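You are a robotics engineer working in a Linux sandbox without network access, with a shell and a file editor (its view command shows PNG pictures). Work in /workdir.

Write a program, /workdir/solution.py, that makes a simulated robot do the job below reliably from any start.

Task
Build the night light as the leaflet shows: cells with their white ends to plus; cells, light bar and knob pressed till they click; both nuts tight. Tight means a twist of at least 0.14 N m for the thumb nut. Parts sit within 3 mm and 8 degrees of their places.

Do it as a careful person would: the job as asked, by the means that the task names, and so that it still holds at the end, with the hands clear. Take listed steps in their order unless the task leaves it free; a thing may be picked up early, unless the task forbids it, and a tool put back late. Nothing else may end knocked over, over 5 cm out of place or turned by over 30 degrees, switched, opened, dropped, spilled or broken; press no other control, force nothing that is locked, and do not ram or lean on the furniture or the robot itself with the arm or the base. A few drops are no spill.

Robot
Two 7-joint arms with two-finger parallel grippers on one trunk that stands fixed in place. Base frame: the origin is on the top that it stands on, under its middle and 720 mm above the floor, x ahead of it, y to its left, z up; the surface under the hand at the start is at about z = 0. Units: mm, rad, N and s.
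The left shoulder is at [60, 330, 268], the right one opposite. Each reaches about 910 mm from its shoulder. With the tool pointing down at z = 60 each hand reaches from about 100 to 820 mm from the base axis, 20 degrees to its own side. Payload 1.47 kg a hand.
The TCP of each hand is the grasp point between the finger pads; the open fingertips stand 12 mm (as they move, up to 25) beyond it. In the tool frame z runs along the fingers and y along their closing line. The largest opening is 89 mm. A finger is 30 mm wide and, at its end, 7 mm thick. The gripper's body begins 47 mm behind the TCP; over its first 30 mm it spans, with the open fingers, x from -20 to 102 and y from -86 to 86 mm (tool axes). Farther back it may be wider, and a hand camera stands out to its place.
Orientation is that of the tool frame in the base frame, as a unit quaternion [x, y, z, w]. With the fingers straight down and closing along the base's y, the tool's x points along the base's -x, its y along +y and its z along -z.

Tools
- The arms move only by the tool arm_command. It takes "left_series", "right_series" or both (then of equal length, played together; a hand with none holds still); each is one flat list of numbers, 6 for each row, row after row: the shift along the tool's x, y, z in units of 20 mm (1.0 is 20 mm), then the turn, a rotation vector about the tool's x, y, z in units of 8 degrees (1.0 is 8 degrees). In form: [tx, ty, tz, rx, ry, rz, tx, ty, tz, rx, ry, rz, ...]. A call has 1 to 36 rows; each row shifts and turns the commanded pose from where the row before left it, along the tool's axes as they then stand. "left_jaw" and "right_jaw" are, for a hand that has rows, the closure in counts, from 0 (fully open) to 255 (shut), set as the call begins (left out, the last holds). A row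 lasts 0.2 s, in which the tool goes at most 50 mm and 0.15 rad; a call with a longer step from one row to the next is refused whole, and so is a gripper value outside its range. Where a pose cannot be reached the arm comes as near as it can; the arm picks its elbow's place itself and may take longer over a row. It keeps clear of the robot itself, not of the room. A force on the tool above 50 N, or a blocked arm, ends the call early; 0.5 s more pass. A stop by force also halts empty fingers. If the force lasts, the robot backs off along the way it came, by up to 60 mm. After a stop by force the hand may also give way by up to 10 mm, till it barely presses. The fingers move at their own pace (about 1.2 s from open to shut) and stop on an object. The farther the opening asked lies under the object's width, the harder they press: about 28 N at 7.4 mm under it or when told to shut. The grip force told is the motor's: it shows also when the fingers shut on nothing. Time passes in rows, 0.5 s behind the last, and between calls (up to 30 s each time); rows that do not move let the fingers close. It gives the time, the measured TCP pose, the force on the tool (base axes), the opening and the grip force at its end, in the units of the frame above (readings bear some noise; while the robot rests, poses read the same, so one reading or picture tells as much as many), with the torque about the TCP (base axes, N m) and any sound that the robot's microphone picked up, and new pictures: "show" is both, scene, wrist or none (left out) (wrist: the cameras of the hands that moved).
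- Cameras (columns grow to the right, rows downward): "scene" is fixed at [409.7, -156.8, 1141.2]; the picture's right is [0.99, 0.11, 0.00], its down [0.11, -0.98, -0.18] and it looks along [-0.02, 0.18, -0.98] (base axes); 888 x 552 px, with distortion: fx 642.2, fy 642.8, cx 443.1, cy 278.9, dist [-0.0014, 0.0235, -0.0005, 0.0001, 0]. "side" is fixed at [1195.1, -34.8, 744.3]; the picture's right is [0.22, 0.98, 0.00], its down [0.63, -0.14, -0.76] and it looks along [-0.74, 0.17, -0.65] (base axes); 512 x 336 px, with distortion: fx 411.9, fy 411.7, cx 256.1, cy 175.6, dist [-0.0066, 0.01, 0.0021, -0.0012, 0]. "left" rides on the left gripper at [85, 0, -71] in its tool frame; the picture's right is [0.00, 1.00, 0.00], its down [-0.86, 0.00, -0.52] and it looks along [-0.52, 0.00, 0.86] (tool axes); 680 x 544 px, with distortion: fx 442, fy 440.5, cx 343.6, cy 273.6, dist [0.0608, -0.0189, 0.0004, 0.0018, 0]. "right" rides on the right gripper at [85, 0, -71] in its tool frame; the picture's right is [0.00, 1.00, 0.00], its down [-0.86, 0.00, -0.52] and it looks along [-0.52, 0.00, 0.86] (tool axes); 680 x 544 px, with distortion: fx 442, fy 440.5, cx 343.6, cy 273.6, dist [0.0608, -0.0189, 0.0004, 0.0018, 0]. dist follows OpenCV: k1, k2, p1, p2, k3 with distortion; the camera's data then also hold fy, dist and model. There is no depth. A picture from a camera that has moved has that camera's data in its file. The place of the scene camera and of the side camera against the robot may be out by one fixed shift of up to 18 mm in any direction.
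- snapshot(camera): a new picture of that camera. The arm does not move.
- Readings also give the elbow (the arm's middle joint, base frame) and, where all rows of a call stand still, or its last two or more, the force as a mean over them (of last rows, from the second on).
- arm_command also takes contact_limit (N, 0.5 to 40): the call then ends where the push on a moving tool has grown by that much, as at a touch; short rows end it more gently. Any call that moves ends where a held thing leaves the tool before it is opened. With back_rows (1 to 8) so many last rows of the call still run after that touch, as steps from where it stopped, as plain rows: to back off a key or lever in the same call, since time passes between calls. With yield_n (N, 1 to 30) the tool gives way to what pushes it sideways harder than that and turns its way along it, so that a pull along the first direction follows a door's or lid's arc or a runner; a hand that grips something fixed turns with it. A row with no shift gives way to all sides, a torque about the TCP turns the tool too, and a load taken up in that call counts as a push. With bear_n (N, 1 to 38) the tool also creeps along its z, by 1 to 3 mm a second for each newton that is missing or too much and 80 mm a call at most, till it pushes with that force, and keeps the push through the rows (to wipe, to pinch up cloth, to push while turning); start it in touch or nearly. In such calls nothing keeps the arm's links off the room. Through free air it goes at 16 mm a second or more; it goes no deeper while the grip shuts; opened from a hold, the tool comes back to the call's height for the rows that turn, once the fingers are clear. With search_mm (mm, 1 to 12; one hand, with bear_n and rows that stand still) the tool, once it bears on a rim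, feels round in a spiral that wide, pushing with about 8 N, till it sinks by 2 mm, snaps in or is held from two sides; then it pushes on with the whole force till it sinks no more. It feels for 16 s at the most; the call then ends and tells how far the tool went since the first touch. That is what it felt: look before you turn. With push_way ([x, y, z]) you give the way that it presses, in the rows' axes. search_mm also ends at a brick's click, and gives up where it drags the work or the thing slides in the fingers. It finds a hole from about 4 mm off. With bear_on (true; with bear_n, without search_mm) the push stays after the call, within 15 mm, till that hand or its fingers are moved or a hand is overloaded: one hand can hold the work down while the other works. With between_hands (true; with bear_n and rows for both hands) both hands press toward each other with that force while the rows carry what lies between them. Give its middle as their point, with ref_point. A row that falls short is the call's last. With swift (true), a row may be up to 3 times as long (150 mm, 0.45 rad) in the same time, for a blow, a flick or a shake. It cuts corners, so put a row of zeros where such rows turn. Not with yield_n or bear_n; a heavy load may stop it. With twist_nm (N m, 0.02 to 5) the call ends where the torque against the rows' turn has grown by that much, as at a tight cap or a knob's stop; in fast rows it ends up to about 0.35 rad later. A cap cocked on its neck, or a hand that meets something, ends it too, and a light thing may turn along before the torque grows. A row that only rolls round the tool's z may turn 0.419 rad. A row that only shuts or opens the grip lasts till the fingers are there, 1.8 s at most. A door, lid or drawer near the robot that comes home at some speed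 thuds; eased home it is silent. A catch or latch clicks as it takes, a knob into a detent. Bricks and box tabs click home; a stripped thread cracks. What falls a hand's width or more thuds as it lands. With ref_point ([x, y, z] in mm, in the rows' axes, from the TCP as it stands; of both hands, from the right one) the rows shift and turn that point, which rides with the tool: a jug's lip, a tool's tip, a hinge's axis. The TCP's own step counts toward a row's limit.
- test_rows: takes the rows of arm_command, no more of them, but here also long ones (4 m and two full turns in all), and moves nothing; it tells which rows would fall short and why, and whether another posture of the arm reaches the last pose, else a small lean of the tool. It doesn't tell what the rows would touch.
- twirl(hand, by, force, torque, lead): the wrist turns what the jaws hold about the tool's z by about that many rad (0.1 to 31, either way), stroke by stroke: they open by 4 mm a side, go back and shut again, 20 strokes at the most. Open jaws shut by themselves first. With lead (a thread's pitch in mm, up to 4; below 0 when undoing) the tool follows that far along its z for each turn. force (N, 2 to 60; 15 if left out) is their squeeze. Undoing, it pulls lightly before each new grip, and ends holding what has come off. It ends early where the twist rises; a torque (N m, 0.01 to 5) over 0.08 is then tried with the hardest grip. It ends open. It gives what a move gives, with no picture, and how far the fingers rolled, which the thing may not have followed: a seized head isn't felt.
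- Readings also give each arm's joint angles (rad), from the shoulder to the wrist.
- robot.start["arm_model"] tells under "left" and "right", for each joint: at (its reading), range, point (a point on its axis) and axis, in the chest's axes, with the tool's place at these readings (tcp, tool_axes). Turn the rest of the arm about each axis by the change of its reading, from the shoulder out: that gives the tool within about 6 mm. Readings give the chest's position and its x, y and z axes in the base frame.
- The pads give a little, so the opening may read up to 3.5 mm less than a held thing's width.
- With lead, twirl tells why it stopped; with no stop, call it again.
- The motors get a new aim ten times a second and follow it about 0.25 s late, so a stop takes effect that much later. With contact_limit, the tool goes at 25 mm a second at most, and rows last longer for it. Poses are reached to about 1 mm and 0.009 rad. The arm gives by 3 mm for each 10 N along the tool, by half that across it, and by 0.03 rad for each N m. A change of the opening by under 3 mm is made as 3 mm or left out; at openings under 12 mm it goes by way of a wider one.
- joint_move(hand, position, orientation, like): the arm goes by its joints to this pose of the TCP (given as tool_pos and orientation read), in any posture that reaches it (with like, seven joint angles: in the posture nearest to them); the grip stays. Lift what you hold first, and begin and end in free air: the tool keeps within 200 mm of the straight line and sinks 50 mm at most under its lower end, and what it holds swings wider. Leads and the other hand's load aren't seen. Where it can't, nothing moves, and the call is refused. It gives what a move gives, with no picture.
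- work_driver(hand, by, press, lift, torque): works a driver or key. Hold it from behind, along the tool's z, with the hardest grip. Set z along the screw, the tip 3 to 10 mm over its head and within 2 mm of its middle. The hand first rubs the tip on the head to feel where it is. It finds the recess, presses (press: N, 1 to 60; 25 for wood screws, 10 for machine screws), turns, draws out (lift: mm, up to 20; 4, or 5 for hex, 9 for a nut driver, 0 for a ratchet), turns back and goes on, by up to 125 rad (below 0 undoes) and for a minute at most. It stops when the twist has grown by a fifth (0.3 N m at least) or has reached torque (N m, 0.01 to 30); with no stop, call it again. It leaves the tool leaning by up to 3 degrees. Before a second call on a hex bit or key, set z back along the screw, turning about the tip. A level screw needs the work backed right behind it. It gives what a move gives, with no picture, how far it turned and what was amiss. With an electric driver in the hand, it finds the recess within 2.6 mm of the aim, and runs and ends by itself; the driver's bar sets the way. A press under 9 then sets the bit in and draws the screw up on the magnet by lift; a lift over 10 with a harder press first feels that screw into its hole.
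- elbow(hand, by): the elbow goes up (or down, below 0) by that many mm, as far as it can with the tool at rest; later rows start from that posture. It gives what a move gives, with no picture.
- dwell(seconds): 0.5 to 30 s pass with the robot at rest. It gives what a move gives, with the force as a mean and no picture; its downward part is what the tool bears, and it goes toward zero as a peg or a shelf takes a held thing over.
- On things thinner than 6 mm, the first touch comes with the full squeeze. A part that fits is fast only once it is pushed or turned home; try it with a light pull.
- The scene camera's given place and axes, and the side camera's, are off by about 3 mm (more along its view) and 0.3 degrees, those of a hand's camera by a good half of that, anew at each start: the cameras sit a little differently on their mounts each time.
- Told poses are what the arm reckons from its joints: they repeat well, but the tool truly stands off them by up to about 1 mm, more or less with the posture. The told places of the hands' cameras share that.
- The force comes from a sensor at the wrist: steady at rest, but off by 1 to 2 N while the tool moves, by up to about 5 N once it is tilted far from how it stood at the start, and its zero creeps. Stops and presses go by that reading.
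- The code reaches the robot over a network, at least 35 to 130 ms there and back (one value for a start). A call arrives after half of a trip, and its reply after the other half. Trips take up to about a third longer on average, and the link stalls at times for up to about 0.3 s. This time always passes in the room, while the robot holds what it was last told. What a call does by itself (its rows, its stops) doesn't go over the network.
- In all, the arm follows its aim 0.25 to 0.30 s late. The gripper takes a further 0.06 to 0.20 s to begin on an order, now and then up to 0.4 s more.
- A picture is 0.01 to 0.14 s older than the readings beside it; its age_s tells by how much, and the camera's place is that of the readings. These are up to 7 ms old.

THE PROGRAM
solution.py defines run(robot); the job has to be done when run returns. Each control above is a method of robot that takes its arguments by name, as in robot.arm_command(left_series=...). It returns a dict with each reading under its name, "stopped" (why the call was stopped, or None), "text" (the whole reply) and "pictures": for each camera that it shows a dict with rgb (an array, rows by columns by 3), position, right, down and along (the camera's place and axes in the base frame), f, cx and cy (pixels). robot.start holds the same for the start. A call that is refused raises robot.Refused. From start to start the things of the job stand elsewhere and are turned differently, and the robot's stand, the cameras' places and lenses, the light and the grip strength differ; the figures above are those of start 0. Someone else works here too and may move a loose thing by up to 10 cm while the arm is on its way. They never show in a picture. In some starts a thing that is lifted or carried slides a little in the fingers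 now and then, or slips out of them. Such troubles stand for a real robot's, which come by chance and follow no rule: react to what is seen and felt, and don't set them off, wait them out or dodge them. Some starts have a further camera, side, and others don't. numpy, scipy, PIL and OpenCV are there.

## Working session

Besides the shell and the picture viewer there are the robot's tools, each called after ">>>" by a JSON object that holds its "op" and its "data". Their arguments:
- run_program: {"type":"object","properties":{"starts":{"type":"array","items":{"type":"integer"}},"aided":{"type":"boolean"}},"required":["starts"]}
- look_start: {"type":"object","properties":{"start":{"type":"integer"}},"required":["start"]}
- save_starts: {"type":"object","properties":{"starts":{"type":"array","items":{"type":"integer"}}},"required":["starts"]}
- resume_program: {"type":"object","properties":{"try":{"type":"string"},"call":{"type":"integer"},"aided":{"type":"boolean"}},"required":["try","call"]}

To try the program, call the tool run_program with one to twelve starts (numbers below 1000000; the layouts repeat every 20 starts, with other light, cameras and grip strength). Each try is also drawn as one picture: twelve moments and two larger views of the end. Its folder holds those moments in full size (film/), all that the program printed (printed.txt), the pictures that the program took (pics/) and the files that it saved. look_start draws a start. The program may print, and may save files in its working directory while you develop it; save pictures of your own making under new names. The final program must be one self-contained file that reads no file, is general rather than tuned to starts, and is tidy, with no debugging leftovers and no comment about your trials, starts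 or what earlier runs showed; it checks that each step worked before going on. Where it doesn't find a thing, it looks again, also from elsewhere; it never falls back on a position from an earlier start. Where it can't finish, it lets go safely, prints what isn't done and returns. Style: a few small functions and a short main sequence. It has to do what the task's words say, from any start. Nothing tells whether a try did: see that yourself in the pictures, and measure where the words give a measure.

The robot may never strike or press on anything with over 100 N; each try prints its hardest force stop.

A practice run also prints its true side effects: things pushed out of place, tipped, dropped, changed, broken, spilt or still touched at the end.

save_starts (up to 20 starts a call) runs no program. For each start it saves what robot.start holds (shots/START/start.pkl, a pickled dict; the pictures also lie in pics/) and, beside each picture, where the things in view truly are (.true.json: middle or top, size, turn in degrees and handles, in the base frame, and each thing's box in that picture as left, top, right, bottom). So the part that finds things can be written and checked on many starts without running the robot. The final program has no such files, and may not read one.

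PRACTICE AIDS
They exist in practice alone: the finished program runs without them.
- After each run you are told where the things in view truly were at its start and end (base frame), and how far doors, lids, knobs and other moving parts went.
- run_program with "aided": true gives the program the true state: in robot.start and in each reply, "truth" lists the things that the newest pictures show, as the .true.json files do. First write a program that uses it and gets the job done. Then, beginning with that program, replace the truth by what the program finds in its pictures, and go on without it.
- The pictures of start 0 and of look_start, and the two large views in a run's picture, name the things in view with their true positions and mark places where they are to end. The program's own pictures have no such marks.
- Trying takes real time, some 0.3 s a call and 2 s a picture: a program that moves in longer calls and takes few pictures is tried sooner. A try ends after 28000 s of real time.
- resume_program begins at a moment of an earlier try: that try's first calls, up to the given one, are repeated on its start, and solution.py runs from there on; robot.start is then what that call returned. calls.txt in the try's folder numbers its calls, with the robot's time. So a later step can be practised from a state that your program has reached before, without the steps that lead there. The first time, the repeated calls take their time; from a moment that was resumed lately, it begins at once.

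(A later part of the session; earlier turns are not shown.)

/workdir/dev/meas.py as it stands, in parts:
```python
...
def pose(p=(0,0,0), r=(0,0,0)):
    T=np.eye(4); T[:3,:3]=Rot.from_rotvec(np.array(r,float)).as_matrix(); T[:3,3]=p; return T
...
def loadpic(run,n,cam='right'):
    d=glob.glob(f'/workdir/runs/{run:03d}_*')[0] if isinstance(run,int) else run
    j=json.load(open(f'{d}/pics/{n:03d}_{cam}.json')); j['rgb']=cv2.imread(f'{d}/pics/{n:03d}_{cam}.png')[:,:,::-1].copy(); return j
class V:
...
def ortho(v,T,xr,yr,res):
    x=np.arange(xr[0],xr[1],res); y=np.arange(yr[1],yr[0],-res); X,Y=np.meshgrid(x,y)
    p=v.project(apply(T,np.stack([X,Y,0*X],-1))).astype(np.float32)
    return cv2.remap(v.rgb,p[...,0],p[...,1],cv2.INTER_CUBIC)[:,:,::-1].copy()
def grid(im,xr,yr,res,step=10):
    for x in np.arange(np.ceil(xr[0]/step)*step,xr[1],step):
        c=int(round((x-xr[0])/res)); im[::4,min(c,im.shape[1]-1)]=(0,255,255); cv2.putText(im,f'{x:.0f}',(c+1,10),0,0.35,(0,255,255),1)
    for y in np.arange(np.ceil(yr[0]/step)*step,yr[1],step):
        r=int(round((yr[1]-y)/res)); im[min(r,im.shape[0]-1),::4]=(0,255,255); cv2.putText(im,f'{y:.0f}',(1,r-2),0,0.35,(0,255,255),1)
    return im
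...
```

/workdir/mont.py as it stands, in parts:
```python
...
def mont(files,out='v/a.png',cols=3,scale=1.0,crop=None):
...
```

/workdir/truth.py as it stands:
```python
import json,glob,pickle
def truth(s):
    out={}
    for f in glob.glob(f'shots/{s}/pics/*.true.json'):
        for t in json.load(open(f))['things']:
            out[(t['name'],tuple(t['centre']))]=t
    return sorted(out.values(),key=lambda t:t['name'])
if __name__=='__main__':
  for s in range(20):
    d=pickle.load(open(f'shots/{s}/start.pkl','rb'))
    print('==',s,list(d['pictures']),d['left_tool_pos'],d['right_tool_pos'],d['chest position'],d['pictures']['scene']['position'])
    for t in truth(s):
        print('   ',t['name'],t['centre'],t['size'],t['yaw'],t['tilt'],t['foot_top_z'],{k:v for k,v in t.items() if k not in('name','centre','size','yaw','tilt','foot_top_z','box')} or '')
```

```bash
cd /workdir; ls runs; grep SHOT runs/008_start41/printed.txt | cut -c1-60; ls runs/008_start41/pics | head -20; python mont.py runs/008_start41 1,2,3,4,5,6 3 0.9; python truth.py | sed -n 1,45p | cut -c1-200
```

```text
003_start6
004_start6
005_start12
006_start6
007_start26
008_start41
008_start42
008_start45
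008_start46
008_start48
008_start50
008_start51
008_start54
008_start55
008_start57
SHOT survey right [-181.1, -373.1, 437.0] [ 0.271 -1.126  0.
SHOT survey right [6.1, -307.0, 560.0] [-0.026 -0.346  0.414
SHOT survey right [71.1, -295.0, 562.9] [-0.005 -0.094  0.74
SHOT survey left [-201.9, 317.0, 408.9] [ 0.045 -1.234  0.49
SHOT survey left [-6.1, 269.9, 551.9] [-0.361 -0.422  0.682 
SHOT survey left [45.1, 262.9, 557.9] [-0.553 -0.23   1.203 
SHOT hover slotted cover right [167.9, -254.0, 535.2] [ 0.41
SHOT close slotted cover right [206.0, -242.2, 512.1] [ 0.38
SHOT hover battery cell right [83.1, -317.9, 564.9] [-0.047 
SHOT close battery cell right [148.0, -321.0, 552.0] [-0.031
SHOT hover battery cell right [152.9, -306.9, 550.0] [ 0.07 
SHOT close battery cell right [201.1, -298.0, 528.1] [ 0.134
SHOT hover light bar right [204.1, -285.0, 525.0] [ 0.162  0
SHOT close light bar right [232.1, -264.2, 502.0] [ 0.297  0
SHOT hover thumb nut right [68.0, -313.8, 565.1] [ 0.168 -0.
SHOT close thumb nut right [126.1, -303.0, 556.8] [ 0.197  0
SHOT hover thumb nut right [97.0, -303.1, 562.0] [ 0.218 -0.
SHOT close thumb nut right [152.1, -291.0, 548.0] [ 0.204  0
SHOT hover dimmer knob right [-26.0, -304.9, 551.9] [ 0.054 
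SHOT hover night light base right [251.9, -232.0, 474.0] [ 0
SHOT close night light base right [282.7, -245.0, 444.9] [ 0
SHOT hover forest panel left [160.1, 334.0, 547.9] [-0.15   
SHOT hover mountain panel left [72.0, 321.0, 565.1] [-0.159 
SHOT hover sun panel left [-19.0, 305.9, 554.0] [-0.173 -0.4
000_left.json
000_left.png
000_right.json
000_right.png
000_scene.json
000_scene.png
000_side.json
000_side.png
009_right.json
009_right.png
010_right.json
010_right.png
011_right.json
011_right.png
015_left.json
015_left.png
017_left.json
017_left.png
018_left.json
018_left.png
== 0 ['scene', 'right', 'left', 'side'] [390.4, 556.1, 315.5] [380.1, -264.1, 325.7] [0.0, -0.2, 268.1] [ 409.7 -156.8 1141.2]
    battery cell [170.0, -201.0, 7.0] [49.0, 14.0, 14.0] -79.0 0 [0.0, 14.0] 
    battery cell [520.0, -135.0, 7.0] [49.0, 14.0, 14.0] -138.0 18 [-2.0, 16.0] 
    dimmer knob [154.0, -62.0, 18.0] [22.0, 21.0, 16.0] 86.0 0 [10.0, 26.0] 
    forest panel [627.0, 89.0, 38.0] [100.0, 4.0, 56.0] 46.0 1 [10.0, 66.0] 
    light bar [291.0, -244.0, 18.0] [140.0, 36.0, 14.0] -121.0 10 [-2.0, 37.0] 
    mountain panel [579.0, 161.0, 52.0] [100.0, 4.0, 83.0] 45.0 0 [10.0, 94.0] 
    night light base [438.0, -14.0, 39.0] [190.0, 94.0, 58.0] 45.0 0 [10.0, 68.0] 
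    night light kit board [417.0, 7.0, 14.0] [600.0, 320.0, 27.0] 45.0 0 [0.0, 27.0] 
    slotted cover [314.0, 89.0, 29.0] [190.0, 58.0, 38.0] 39.0 0 [10.0, 48.0] 
    sun panel [641.0, 285.0, 8.0] [100.0, 4.0, 116.0] 71.0 90 [0.0, 16.0] 
    thumb nut [209.0, -131.0, 29.0] [22.0, 21.0, 14.0] 45.0 0 [22.0, 36.0] 
    thumb nut [255.0, -85.0, 29.0] [22.0, 21.0, 14.0] 45.0 0 [22.0, 36.0] 
== 1 ['scene', 'right', 'left', 'side'] [418.9, 196.9, 258.5] [376.2, -109.5, 340.2] [-0.1, 0.0, 268.0] [1047.2  610.3  394. ]
    battery cell [477.0, -242.0, 7.0] [49.0, 14.0, 14.0] 126.0 18 [-2.0, 16.0] 
    battery cell [529.0, -143.0, 17.0] [49.0, 14.0, 14.0] 178.0 0 [10.0, 24.0] 
    dimmer knob [331.0, -103.0, 18.0] [22.0, 21.0, 16.0] 8.0 0 [10.0, 26.0] 
    forest panel [580.0, 305.0, 38.0] [100.0, 4.0, 56.0] 90.0 0 [10.0, 66.0] 
    light bar [551.0, -51.0, 21.0] [140.0, 36.0, 14.0] 162.0 1 [13.0, 29.0] 
    mountain panel [495.0, 305.0, 52.0] [100.0, 4.0, 83.0] 90.0 0 [10.0, 94.0] 
    night light base [520.0, 100.0, 39.0] [190.0, 94.0, 58.0] 90.0 0 [10.0, 68.0] 
    night light kit board [490.0, 100.0, 14.0] [600.0, 320.0, 27.0] 90.0 0 [0.0, 27.0] 
    night light leaflet [172.0, -12.0, 133.0] [420.0, 193.0, 265.0] 94.0 0 [0.0, 265.0] 
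    slotted cover [413.0, 87.0, 29.0] [190.0, 58.0, 38.0] -100.0 0 [10.0, 48.0] 
    sun panel [408.0, 305.0, 68.0] [100.0, 4.0, 116.0] 90.0 1 [10.0, 127.0] 
    thumb nut [440.0, -145.0, 29.0] [22.0, 21.0, 14.0] 90.0 0 [22.0, 36.0] 
    thumb nut [440.0, -80.0, 29.0] [22.0, 21.0, 14.0] 90.0 0 [22.0, 36.0] 
== 2 ['scene', 'right', 'left', 'side'] [443.1, 135.0, 273.4] [550.1, -331.0, 273.8] [0.0, 0.2, 267.9] [1180.9  296.3  367.8]
    battery cell [194.0, -252.0, 7.0] [49.0, 14.0, 14.0] -152.0 0 [0.0, 14.0] 
    battery cell [83.0, -167.0, 7.0] [49.0, 14.0, 14.0] 137.0 107 [-2.0, 16.0] 
    dimmer knob [425.0, -226.0, 12.0] [22.0, 21.0, 16.0] -166.0 33 [-2.0, 27.0] 
    forest panel [626.0, 88.0, 38.0] [100.0, 4.0, 56.0] 45.0 0 [10.0, 66.0] 
    light bar [329.0, -254.0, 20.0] [140.0, 36.0, 14.0] -11.0 13 [-3.0, 42.0] 
    mountain panel [566.0, 148.0, 52.0] [100.0, 4.0, 83.0] 45.0 0 [10.0, 94.0] 
    night light base [438.0, -14.0, 39.0] [190.0, 94.0, 58.0] 45.0 0 [10.0, 68.0] 
    night light kit board [417.0, 7.0, 14.0] [600.0, 320.0, 27.0] 45.0 0 [0.0, 27.0] 
    night light leaflet [257.0, 278.0, 133.0] [420.0, 193.0, 265.0] 44.0 0 [0.0, 265.0] 
    slotted cover [359.0, 115.0, 29.0] [190.0, 58.0, 38.0] -123.0 0 [10.0, 48.0] 
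    sun panel [505.0, 210.0, 68.0] [100.0, 4.0, 116.0] 45.0 1 [10.0, 127.0] 
    thumb nut [209.0, -131.0, 29.0] [22.0, 21.0, 14.0] 45.0 0 [22.0, 36.0] 
    thumb nut [255.0, -85.0, 29.0] [22.0, 21.0, 14.0] 45.0 0 [22.0, 36.0] 
== 3 ['scene', 'right', 'left', 'side'] [441.7, 137.6, 273.7] [549.8, -330.8, 273.9] [-0.2, 0.0, 267.9] [1229.6   39.1  423.9]
    battery cell [177.0, -214.0, 7.0] [49.0, 14.0, 14.0] 84.0 18 [-2.0, 16.0] 
    battery cell [161.0, -85.0, 17.0] [49.0, 14.0, 14.0] -24.0 116 [8.0, 26.0] 
    dimmer knob [496.0, -132.0, 18.0] [22.0, 21.0, 16.0] -64.0 0 [10.0, 26.0] Traceback (most recent call last):
  File "/workdir/mont.py", line 21, in <module>
    mont(fs,cols=cols,scale=sc,crop=crop)
    ~~~~^^^^^^^^^^^^^^^^^^^^^^^^^^^^^^^^^
  File "/workdir/mont.py", line 6, in mont
    h=max(i.shape[0] for i in ims); w=max(i.shape[1] for i in ims)
ValueError: max() iterable argument is empty
```

View /workdir/v/a.png

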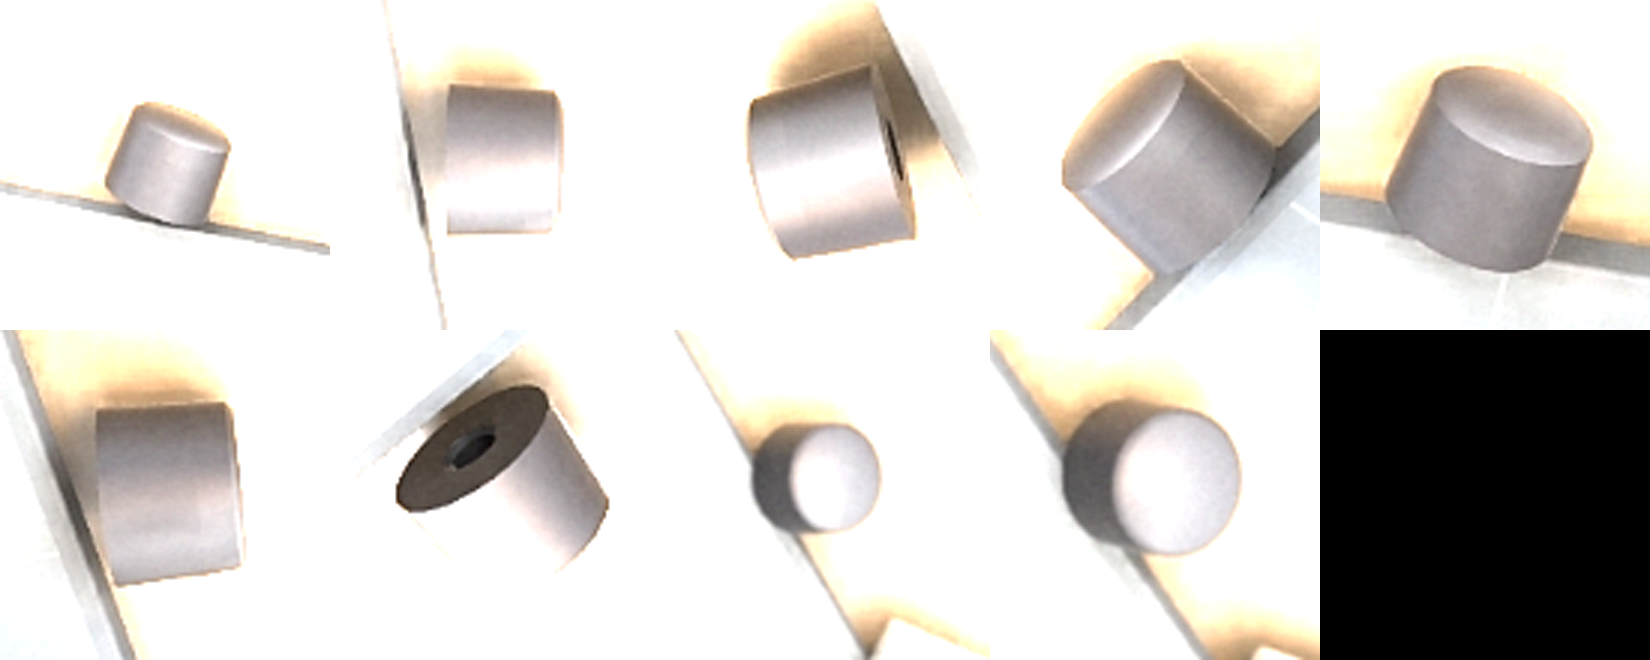

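```bash
cd /workdir; ls runs/008_start41/pics/*.png | xargs -n1 basename | tr '\n' ' '; python mont.py runs/008_start41 9,10,11,15,17,18 3 0.9
```

```text
000_left.png 000_right.png 000_scene.png 000_side.png 009_right.png 010_right.png 011_right.png 015_left.png 017_left.png 018_left.png 024_right.png 026_right.png 030_right.png 031_right.png 035_right.png 036_right.png 040_right.png 041_right.png 045_right.png 046_right.png 050_right.png 051_right.png 055_right.png 059_right.png 060_right.png 067_left.png 071_left.png 074_left.png 
```

View /workdir/v/a.png

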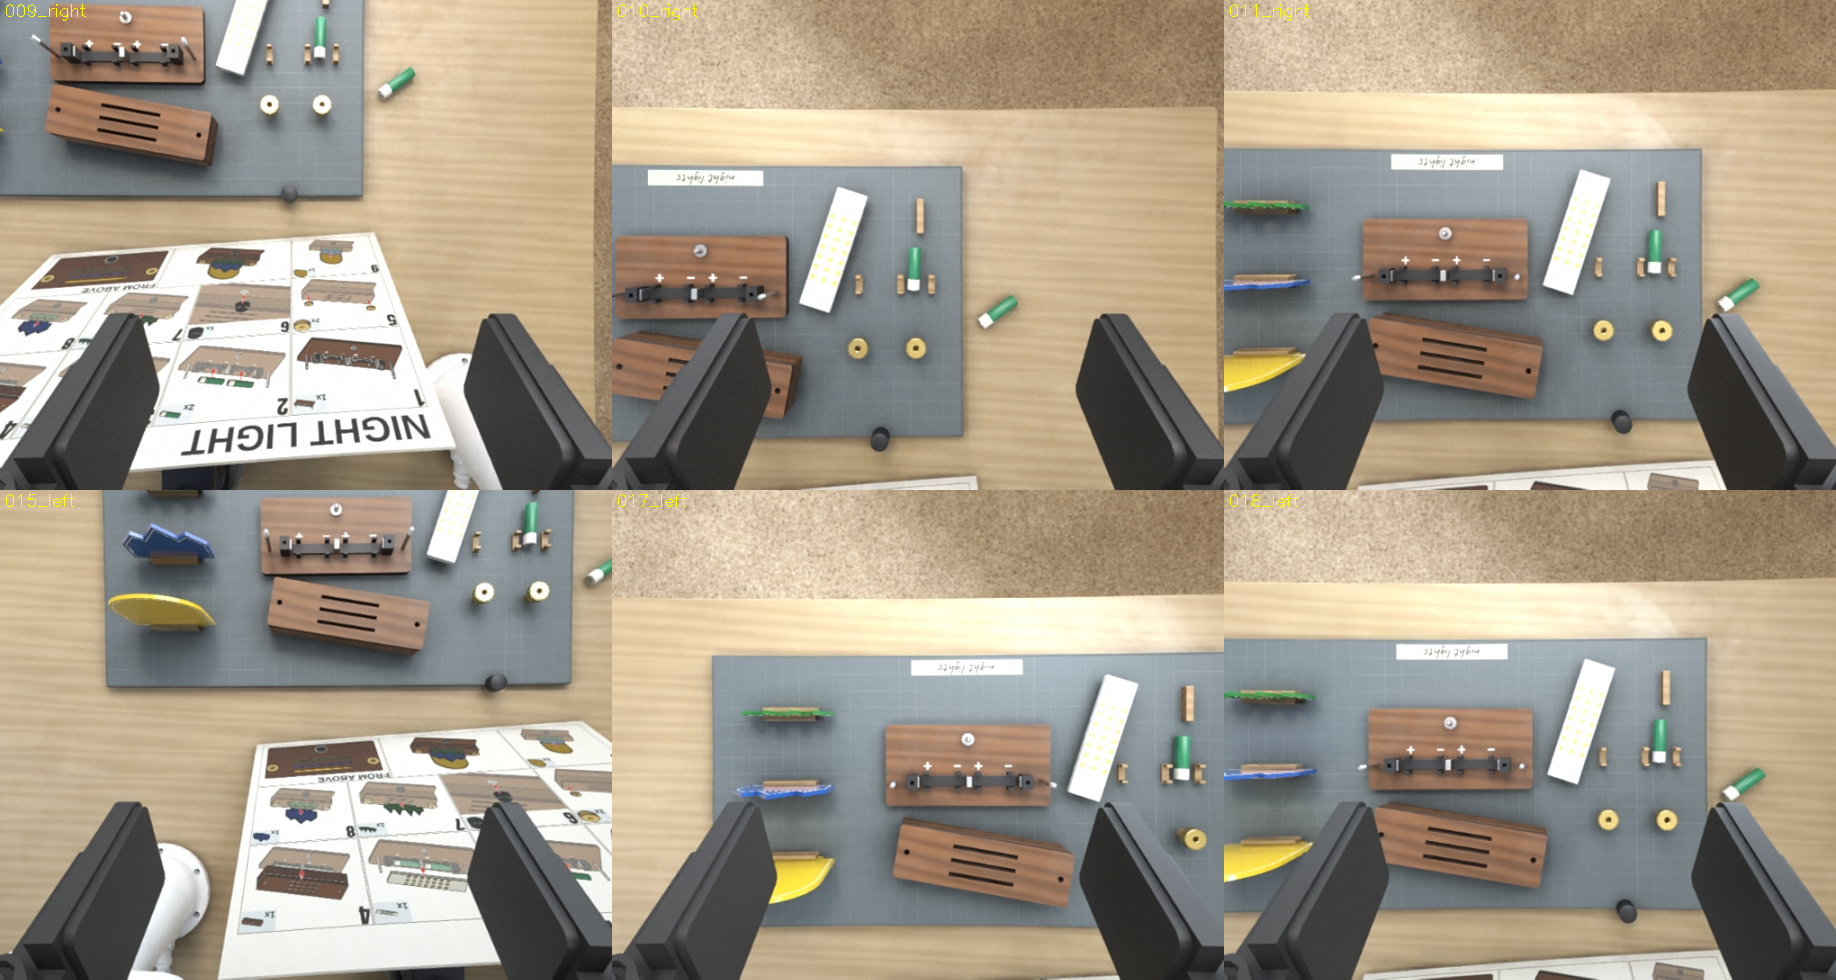

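```bash
cd /workdir; python - <<'E'
import glob
from mont import mont
fs=[]
for s in (42,45,46,48,54,57):
    p=sorted(f for f in glob.glob(f'runs/008_start{s}/pics/*.png') if not f.split('/')[-1].startswith('000'))
    fs+= [p[0],p[2],p[3]] 
mont(fs,cols=6,scale=0.48)
E
python truth.py | grep -v 'panel\|nut\|night light base' | cut -c1-120 | awk '/==/{print $1,$2;next}{print}' | sed 's/\.0//g; s/night light //; s/\[49, 14, 14\]//; s/\[22, 21, 16\]//; s/\[140, 36, 14\]//; s/\[190, 58, 38\]//; s/\[600, 320, 27\]//; s/\[420, 193, 265\]//; s/battery //; s/dimmer //; s/light //; s/slotted //; s/kit //; s/  */ /g' | tr '\n' ';' | sed 's/==/\n/g'
```

```text
 0; cell [170, -201, 7] -79 0 [0, 14] ; cell [520, -135, 7] -138 18 [-2, 16] ; knob [154, -62, 18] 86 0 [10, 26] ; bar [291, -244, 18] -121 10 [-2, 37] ; board [417, 7, 14] 45 0 [0, 27] ; cover [314, 89, 29] 39 0 [10, 48] ;
 1; cell [477, -242, 7] 126 18 [-2, 16] ; cell [529, -143, 17] 178 0 [10, 24] ; knob [331, -103, 18] 8 0 [10, 26] ; bar [551, -51, 21] 162 1 [13, 29] ; board [490, 100, 14] 90 0 [0, 27] ; leaflet [172, -12, 133] 94 0 [0, 265] ; cover [413, 87, 29] -100 0 [10, 48] ;
 2; cell [194, -252, 7] -152 0 [0, 14] ; cell [83, -167, 7] 137 107 [-2, 16] ; knob [425, -226, 12] -166 33 [-2, 27] ; bar [329, -254, 20] -11 13 [-3, 42] ; board [417, 7, 14] 45 0 [0, 27] ; leaflet [257, 278, 133] 44 0 [0, 265] ; cover [359, 115, 29] -123 0 [10, 48] ;
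 3; cell [177, -214, 7] 84 18 [-2, 16] ; cell [161, -85, 17] -24 116 [8, 26] ; knob [496, -132, 18] -64 0 [10, 26] ; bar [311, -249, 20] -137 11 [-1, 40] ; board [417, 7, 14] 45 0 [0, 27] ; leaflet [255, 277, 133] 42 0 [0, 265] ; cover [343, 81, 29] 45 0 [10, 48] ;
 4; cell [167, -295, 7] 137 164 [-1, 16] ; cell [167, -179, 14] -131 39 [-3, 31] ; knob [246, 17, 18] 43 0 [10, 26] ; bar [373, -149, 18] -57 24 [4, 32] ; board [417, 7, 14] 45 0 [0, 27] ; leaflet [271, 297, 133] 46 0 [0, 265] ; cover [347, 105, 29] -138 0 [10, 48] ;
 5; cell [527, -338, 7] -25 0 [0, 14] ; cell [380, -164, 17] -35 0 [10, 24] ; knob [663, -213, 11] -98 90 [-3, 24] ; bar [535, -162, 19] -169 26 [4, 34] ; board [490, 0, 14] 90 0 [0, 27] ; leaflet [181, -31, 133] 94 0 [0, 265] ; cover [367, 35, 29] 106 0 [10, 48] ;
 6; cell [529, -153, 17] 86 108 [8, 26] ; cell [612, -181, 17] 10 144 [7, 27] ; knob [440, -211, 8] -132 0 [0, 16] ; bar [590, -105, 20] 90 0 [13, 27] ; board [490, 100, 14] 90 0 [0, 27] ; leaflet [196, 67, 133] 88 0 [0, 265] ; cover [385, 100, 29] 90 0 [10, 48] ;
 7; cell [468, -343, 7] -154 0 [0, 14] ; cell [365, -216, 17] -77 126 [7, 27] ; knob [553, -208, 18] -80 0 [10, 26] ; bar [613, -155, 18] -86 28 [4, 33] ; board [490, 0, 14] 90 0 [0, 27] ; leaflet [176, -37, 133] 89 0 [0, 265] ; cover [374, -31, 29] 68 0 [10, 48] ;
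 8; cell [527, -157, 17] 111 72 [8, 26] ; cell [352, -101, 17] 140 95 [10, 25] ; knob [316, 193, 11] -91 90 [-4, 25] ; bar [644, 115, 17] 93 0 [10, 24] ; board [490, 100, 14] 90 0 [0, 27] ; leaflet [171, 5, 133] 92 0 [0, 265] ; cover [385, 100, 29] 90 0 [10, 48] ;
 9; cell [479, -324, 7] -148 0 [0, 14] ; cell [381, -307, 15] 98 65 [-2, 32] ; knob [567, -272, 18] 157 0 [10, 26] ; bar [627, -160, 17] -78 22 [4, 30] ; board [490, 0, 14] 90 0 [0, 27] ; leaflet [204, 33, 133] 87 0 [0, 265] ; cover [385, 0, 29] 90 0 [10, 48] ;
 10; cell [256, -174, 17] 23 18 [8, 26] ; cell [323, 188, 7] 70 68 [-2, 16] ; knob [375, 34, 18] -96 0 [10, 26] ; bar [442, -169, 17] 145 9 [-1, 34] ; board [453, 42, 14] 45 0 [0, 27] ; leaflet [213, 234, 133] 47 0 [0, 265] ; cover [540, -64, 29] -126 0 [10, 48] ;
 11; cell [488, -215, 7] 176 0 [0, 14] ; cell [573, -111, 17] -116 151 [8, 26] ; knob [378, -215, 8] -162 0 [0, 16] ; bar [638, -187, 12] -178 4 [0, 25] ; board [490, 100, 14] 90 0 [0, 27] ; leaflet [195, 58, 133] 91 0 [0, 265] ; cover [385, 100, 29] 90 0 [10, 48] ;
 12; cell [473, -215, 7] -174 0 [0, 14] ; cell [691, -139, 7] -91 82 [-1, 15] ; knob [349, -108, 18] 125 0 [10, 26] ; bar [653, 120, 12] 54 4 [0, 25] ; board [490, 100, 14] 90 0 [0, 27] ; leaflet [204, 47, 133] 89 0 [0, 265] ; cover [385, 100, 29] 90 0 [10, 48] ;
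 13; cell [161, -218, 7] 79 0 [0, 14] ; cell [317, -152, 17] 2 97 [9, 25] ; knob [313, -288, 18] -42 0 [10, 26] ; bar [506, -129, 12] 85 4 [0, 25] ; board [417, 7, 14] 45 0 [0, 27] ; leaflet [218, 236, 133] 51 0 [0, 265] ; cover [343, 81, 29] 45 0 [10, 48] ;
 14; cell [183, -212, 12] 25 24 [-2, 26] ; cell [148, -199, 7] -4 54 [-3, 17] ; knob [101, -63, 11] -136 90 [0, 21] ; bar [396, -183, 17] -63 24 [4, 31] ; board [417, 7, 14] 45 0 [0, 27] ; leaflet [294, 316, 133] 51 0 [0, 265] ; cover [331, 57, 29] 63 0 [10, 48] ;
 15; cell [200, -216, 14] -149 97 [-1, 28] ; cell [441, -225, 12] -25 63 [-2, 27] ; knob [209, 38, 13] -39 39 [-1, 27] ; bar [282, -294, 7] -44 22 [-6, 20] ; board [417, 7, 14] 45 0 [0, 27] ; leaflet [218, 235, 133] 46 0 [0, 265] ; cover [356, 98, 29] 75 0 [10, 48] ;
 16; cell [193, -170, 7] -106 0 [0, 14] ; cell [610, 95, 17] -48 157 [8, 26] ; knob [276, -122, 18] 124 0 [10, 26] ; bar [342, -199, 20] -112 0 [13, 27] ; leaflet [279, 298, 133] 46 0 [0, 265] ; cover [325, 99, 29] -126 0 [10, 48] ;
 17; cell [215, -311, 7] -3 41 [-3, 17] ; cell [462, -157, 17] 135 144 [7, 27] ; knob [277, -152, 18] 64 0 [10, 26] ; bar [417, -225, 12] 80 4 [0, 25] ; board [417, 7, 14] 45 0 [0, 27] ; leaflet [272, 295, 133] 42 0 [0, 265] ; cover [337, 61, 29] -148 0 [10, 48] ;
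 18; cell [508, -222, 12] -92 13 [0, 24] ; cell [568, -135, 17] -137 155 [8, 26] ; knob [663, -4, 8] 106 0 [0, 16] ; bar [669, 111, 12] 113 4 [0, 25] ; board [490, 100, 14] 90 0 [0, 27] ; leaflet [166, 7, 133] 92 0 [0, 265] ; cover [385, 100, 29] 90 0 [10, 48] ;
 19; cell [536, -238, 7] -1 0 [0, 14] ; cell [356, -122, 17] 80 167 [9, 25] ; knob [640, -56, 18] -38 0 [10, 26] ; bar [584, -152, 20] -25 3 [10, 30] ; board [490, 100, 14] 90 0 [0, 27] ; leaflet [190, 43, 133] 86 0 [0, 265] ; cover [382, 75, 29] 67 0 [10, 48] ;
```

View /workdir/v/a.png

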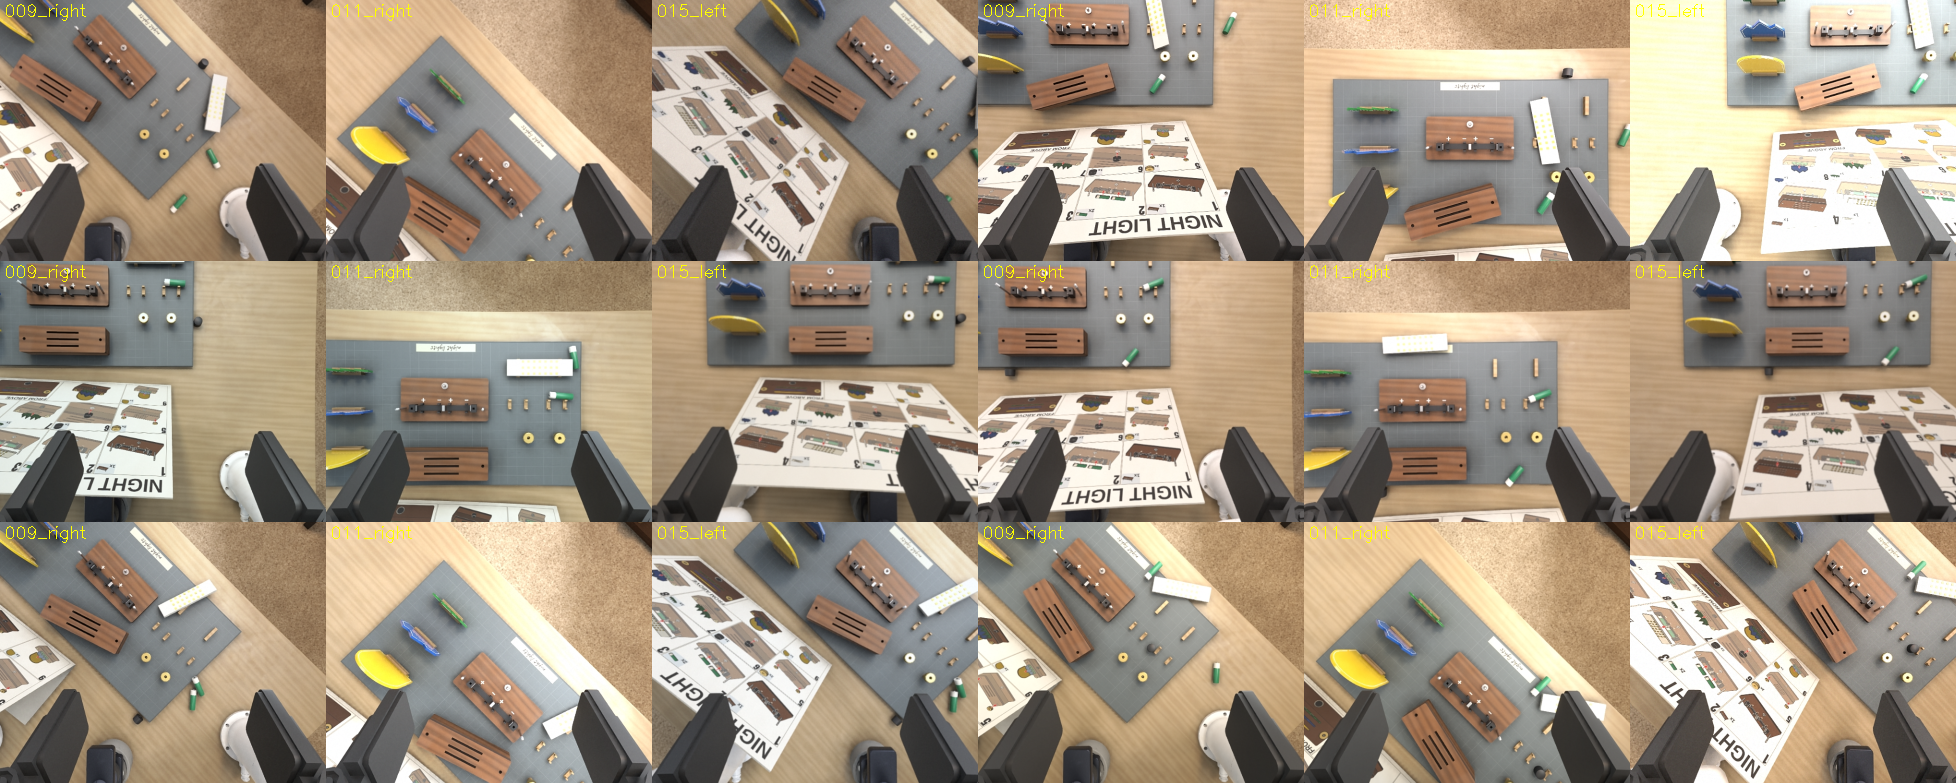

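```bash
cd /workdir; cat > dev/f1.py <<'E'
import sys; sys.path.insert(0,'/workdir'); sys.path.insert(0,'/workdir/dev')
from meas import *
from mont import mont
import re
def shots(s):
    tags=[l.split('[')[0][5:].strip() for l in open(f'/workdir/runs/008_start{s}/printed.txt') if l.startswith('SHOT')]
    p=sorted(f.split('/')[-1][:-4] for f in glob.glob(f'/workdir/runs/008_start{s}/pics/*.png') if not f.split('/')[-1].startswith('000'))
    return list(zip(tags,p))
if __name__=='__main__':
    for s in (48,51): print(shots(s))
    B=pose((490,100,0),(0,0,np.pi/2)); ims=[]
    for s,want in ((51,'thumb nut'),):
        for t,p in shots(s):
            if want in t:
                v=V(loadpic(f'/workdir/runs/008_start{s}',int(p[:3]),p[4:]))
                xr,yr=(-300,-130),(-135,75)
                ims.append(grid(ortho(v,B@pose((0,0,20)),xr,yr,0.36),xr,yr,0.36))
    mont(ims,cols=4)
E
python dev/f1.py
```

```text
[('survey right', '009_right'), ('survey right', '010_right'), ('survey right', '011_right'), ('survey left', '015_left'), ('survey left', '017_left'), ('survey left', '018_left'), ('hover slotted cover right', '025_right'), ('close slotted cover right', '026_right'), ('hover battery cell right', '030_right'), ('close battery cell right', '031_right'), ('hover battery cell right', '035_right'), ('hover thumb nut right', '039_right'), ('close thumb nut right', '040_right'), ('hover thumb nut right', '044_right'), ('close thumb nut right', '045_right'), ('hover dimmer knob right', '049_right'), ('hover night light base right', '053_right'), ('close night light base right', '054_right'), ('hover forest panel left', '061_left'), ('hover mountain panel left', '065_left'), ('hover sun panel left', '069_left'), ('hover light bar left', '072_left'), ('close light bar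 left', '073_left')]
[('survey right', '009_right'), ('survey right', '010_right'), ('survey right', '011_right'), ('survey left', '015_left'), ('survey left', '017_left'), ('survey left', '018_left'), ('hover slotted cover right', '024_right'), ('hover battery cell right', '028_right'), ('close battery cell right', '029_right'), ('hover battery cell right', '033_right'), ('close battery cell right', '035_right'), ('hover light bar right', '039_right'), ('close light bar right', '040_right'), ('hover thumb nut right', '044_right'), ('close thumb nut right', '045_right'), ('hover thumb nut right', '049_right'), ('close thumb nut right', '050_right'), ('hover dimmer knob right', '054_right'), ('hover night light base right', '058_right'), ('close night light base right', '059_right'), ('hover forest panel left', '066_left'), ('hover mountain panel left', '070_left'), ('hover sun panel left', '073_left')]
```

View /workdir/v/a.png

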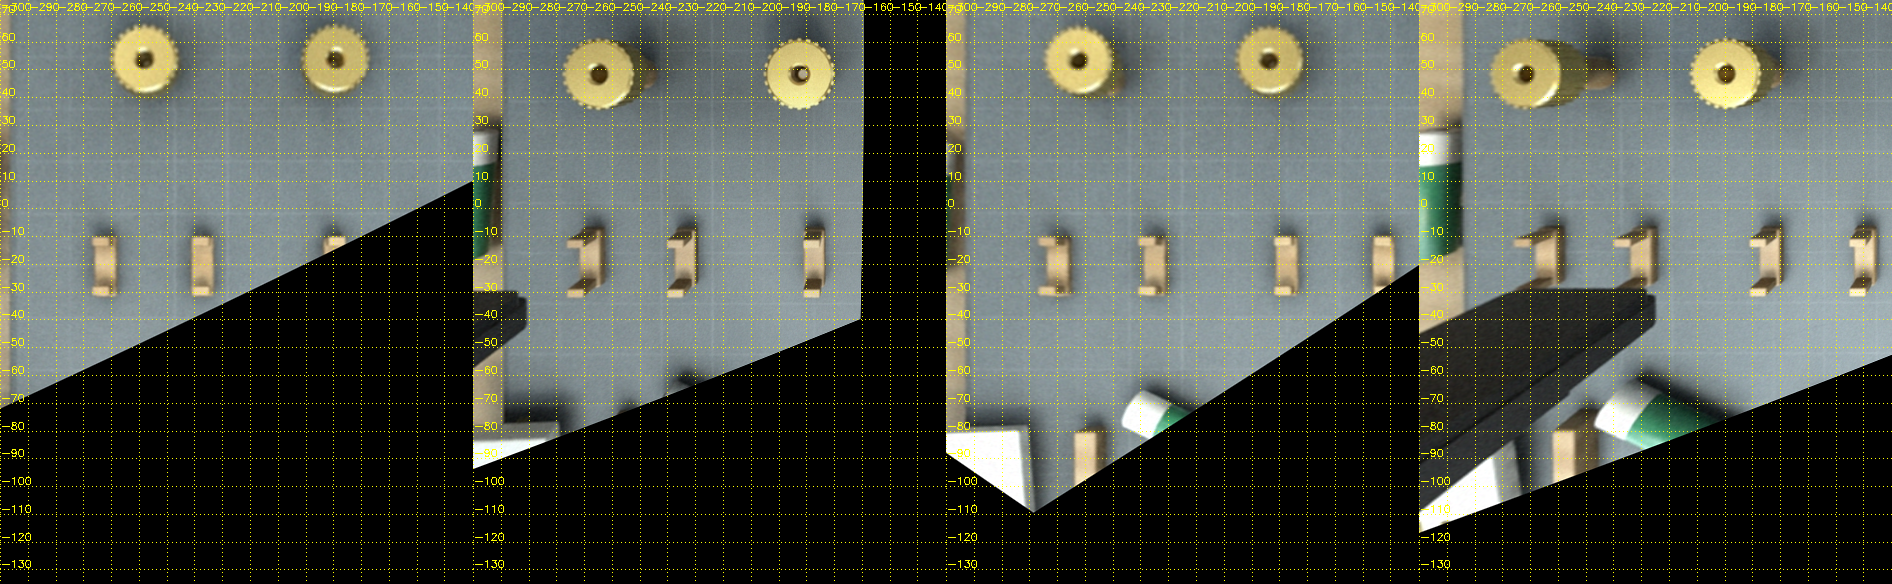

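```bash
cd /workdir; python - <<'E'
from mont import mont
import cv2
a=[cv2.imread(f'runs/008_start{s}/pics/{p}.png') for s,p in ((48,'054_right'),(51,'059_right'),(48,'061_left'),(48,'069_left'))]
a=[cv2.convertScaleAbs(x,alpha=1.5) for x in a]
mont(a,cols=2,scale=1.35)
E
```

```text
(no output)
```

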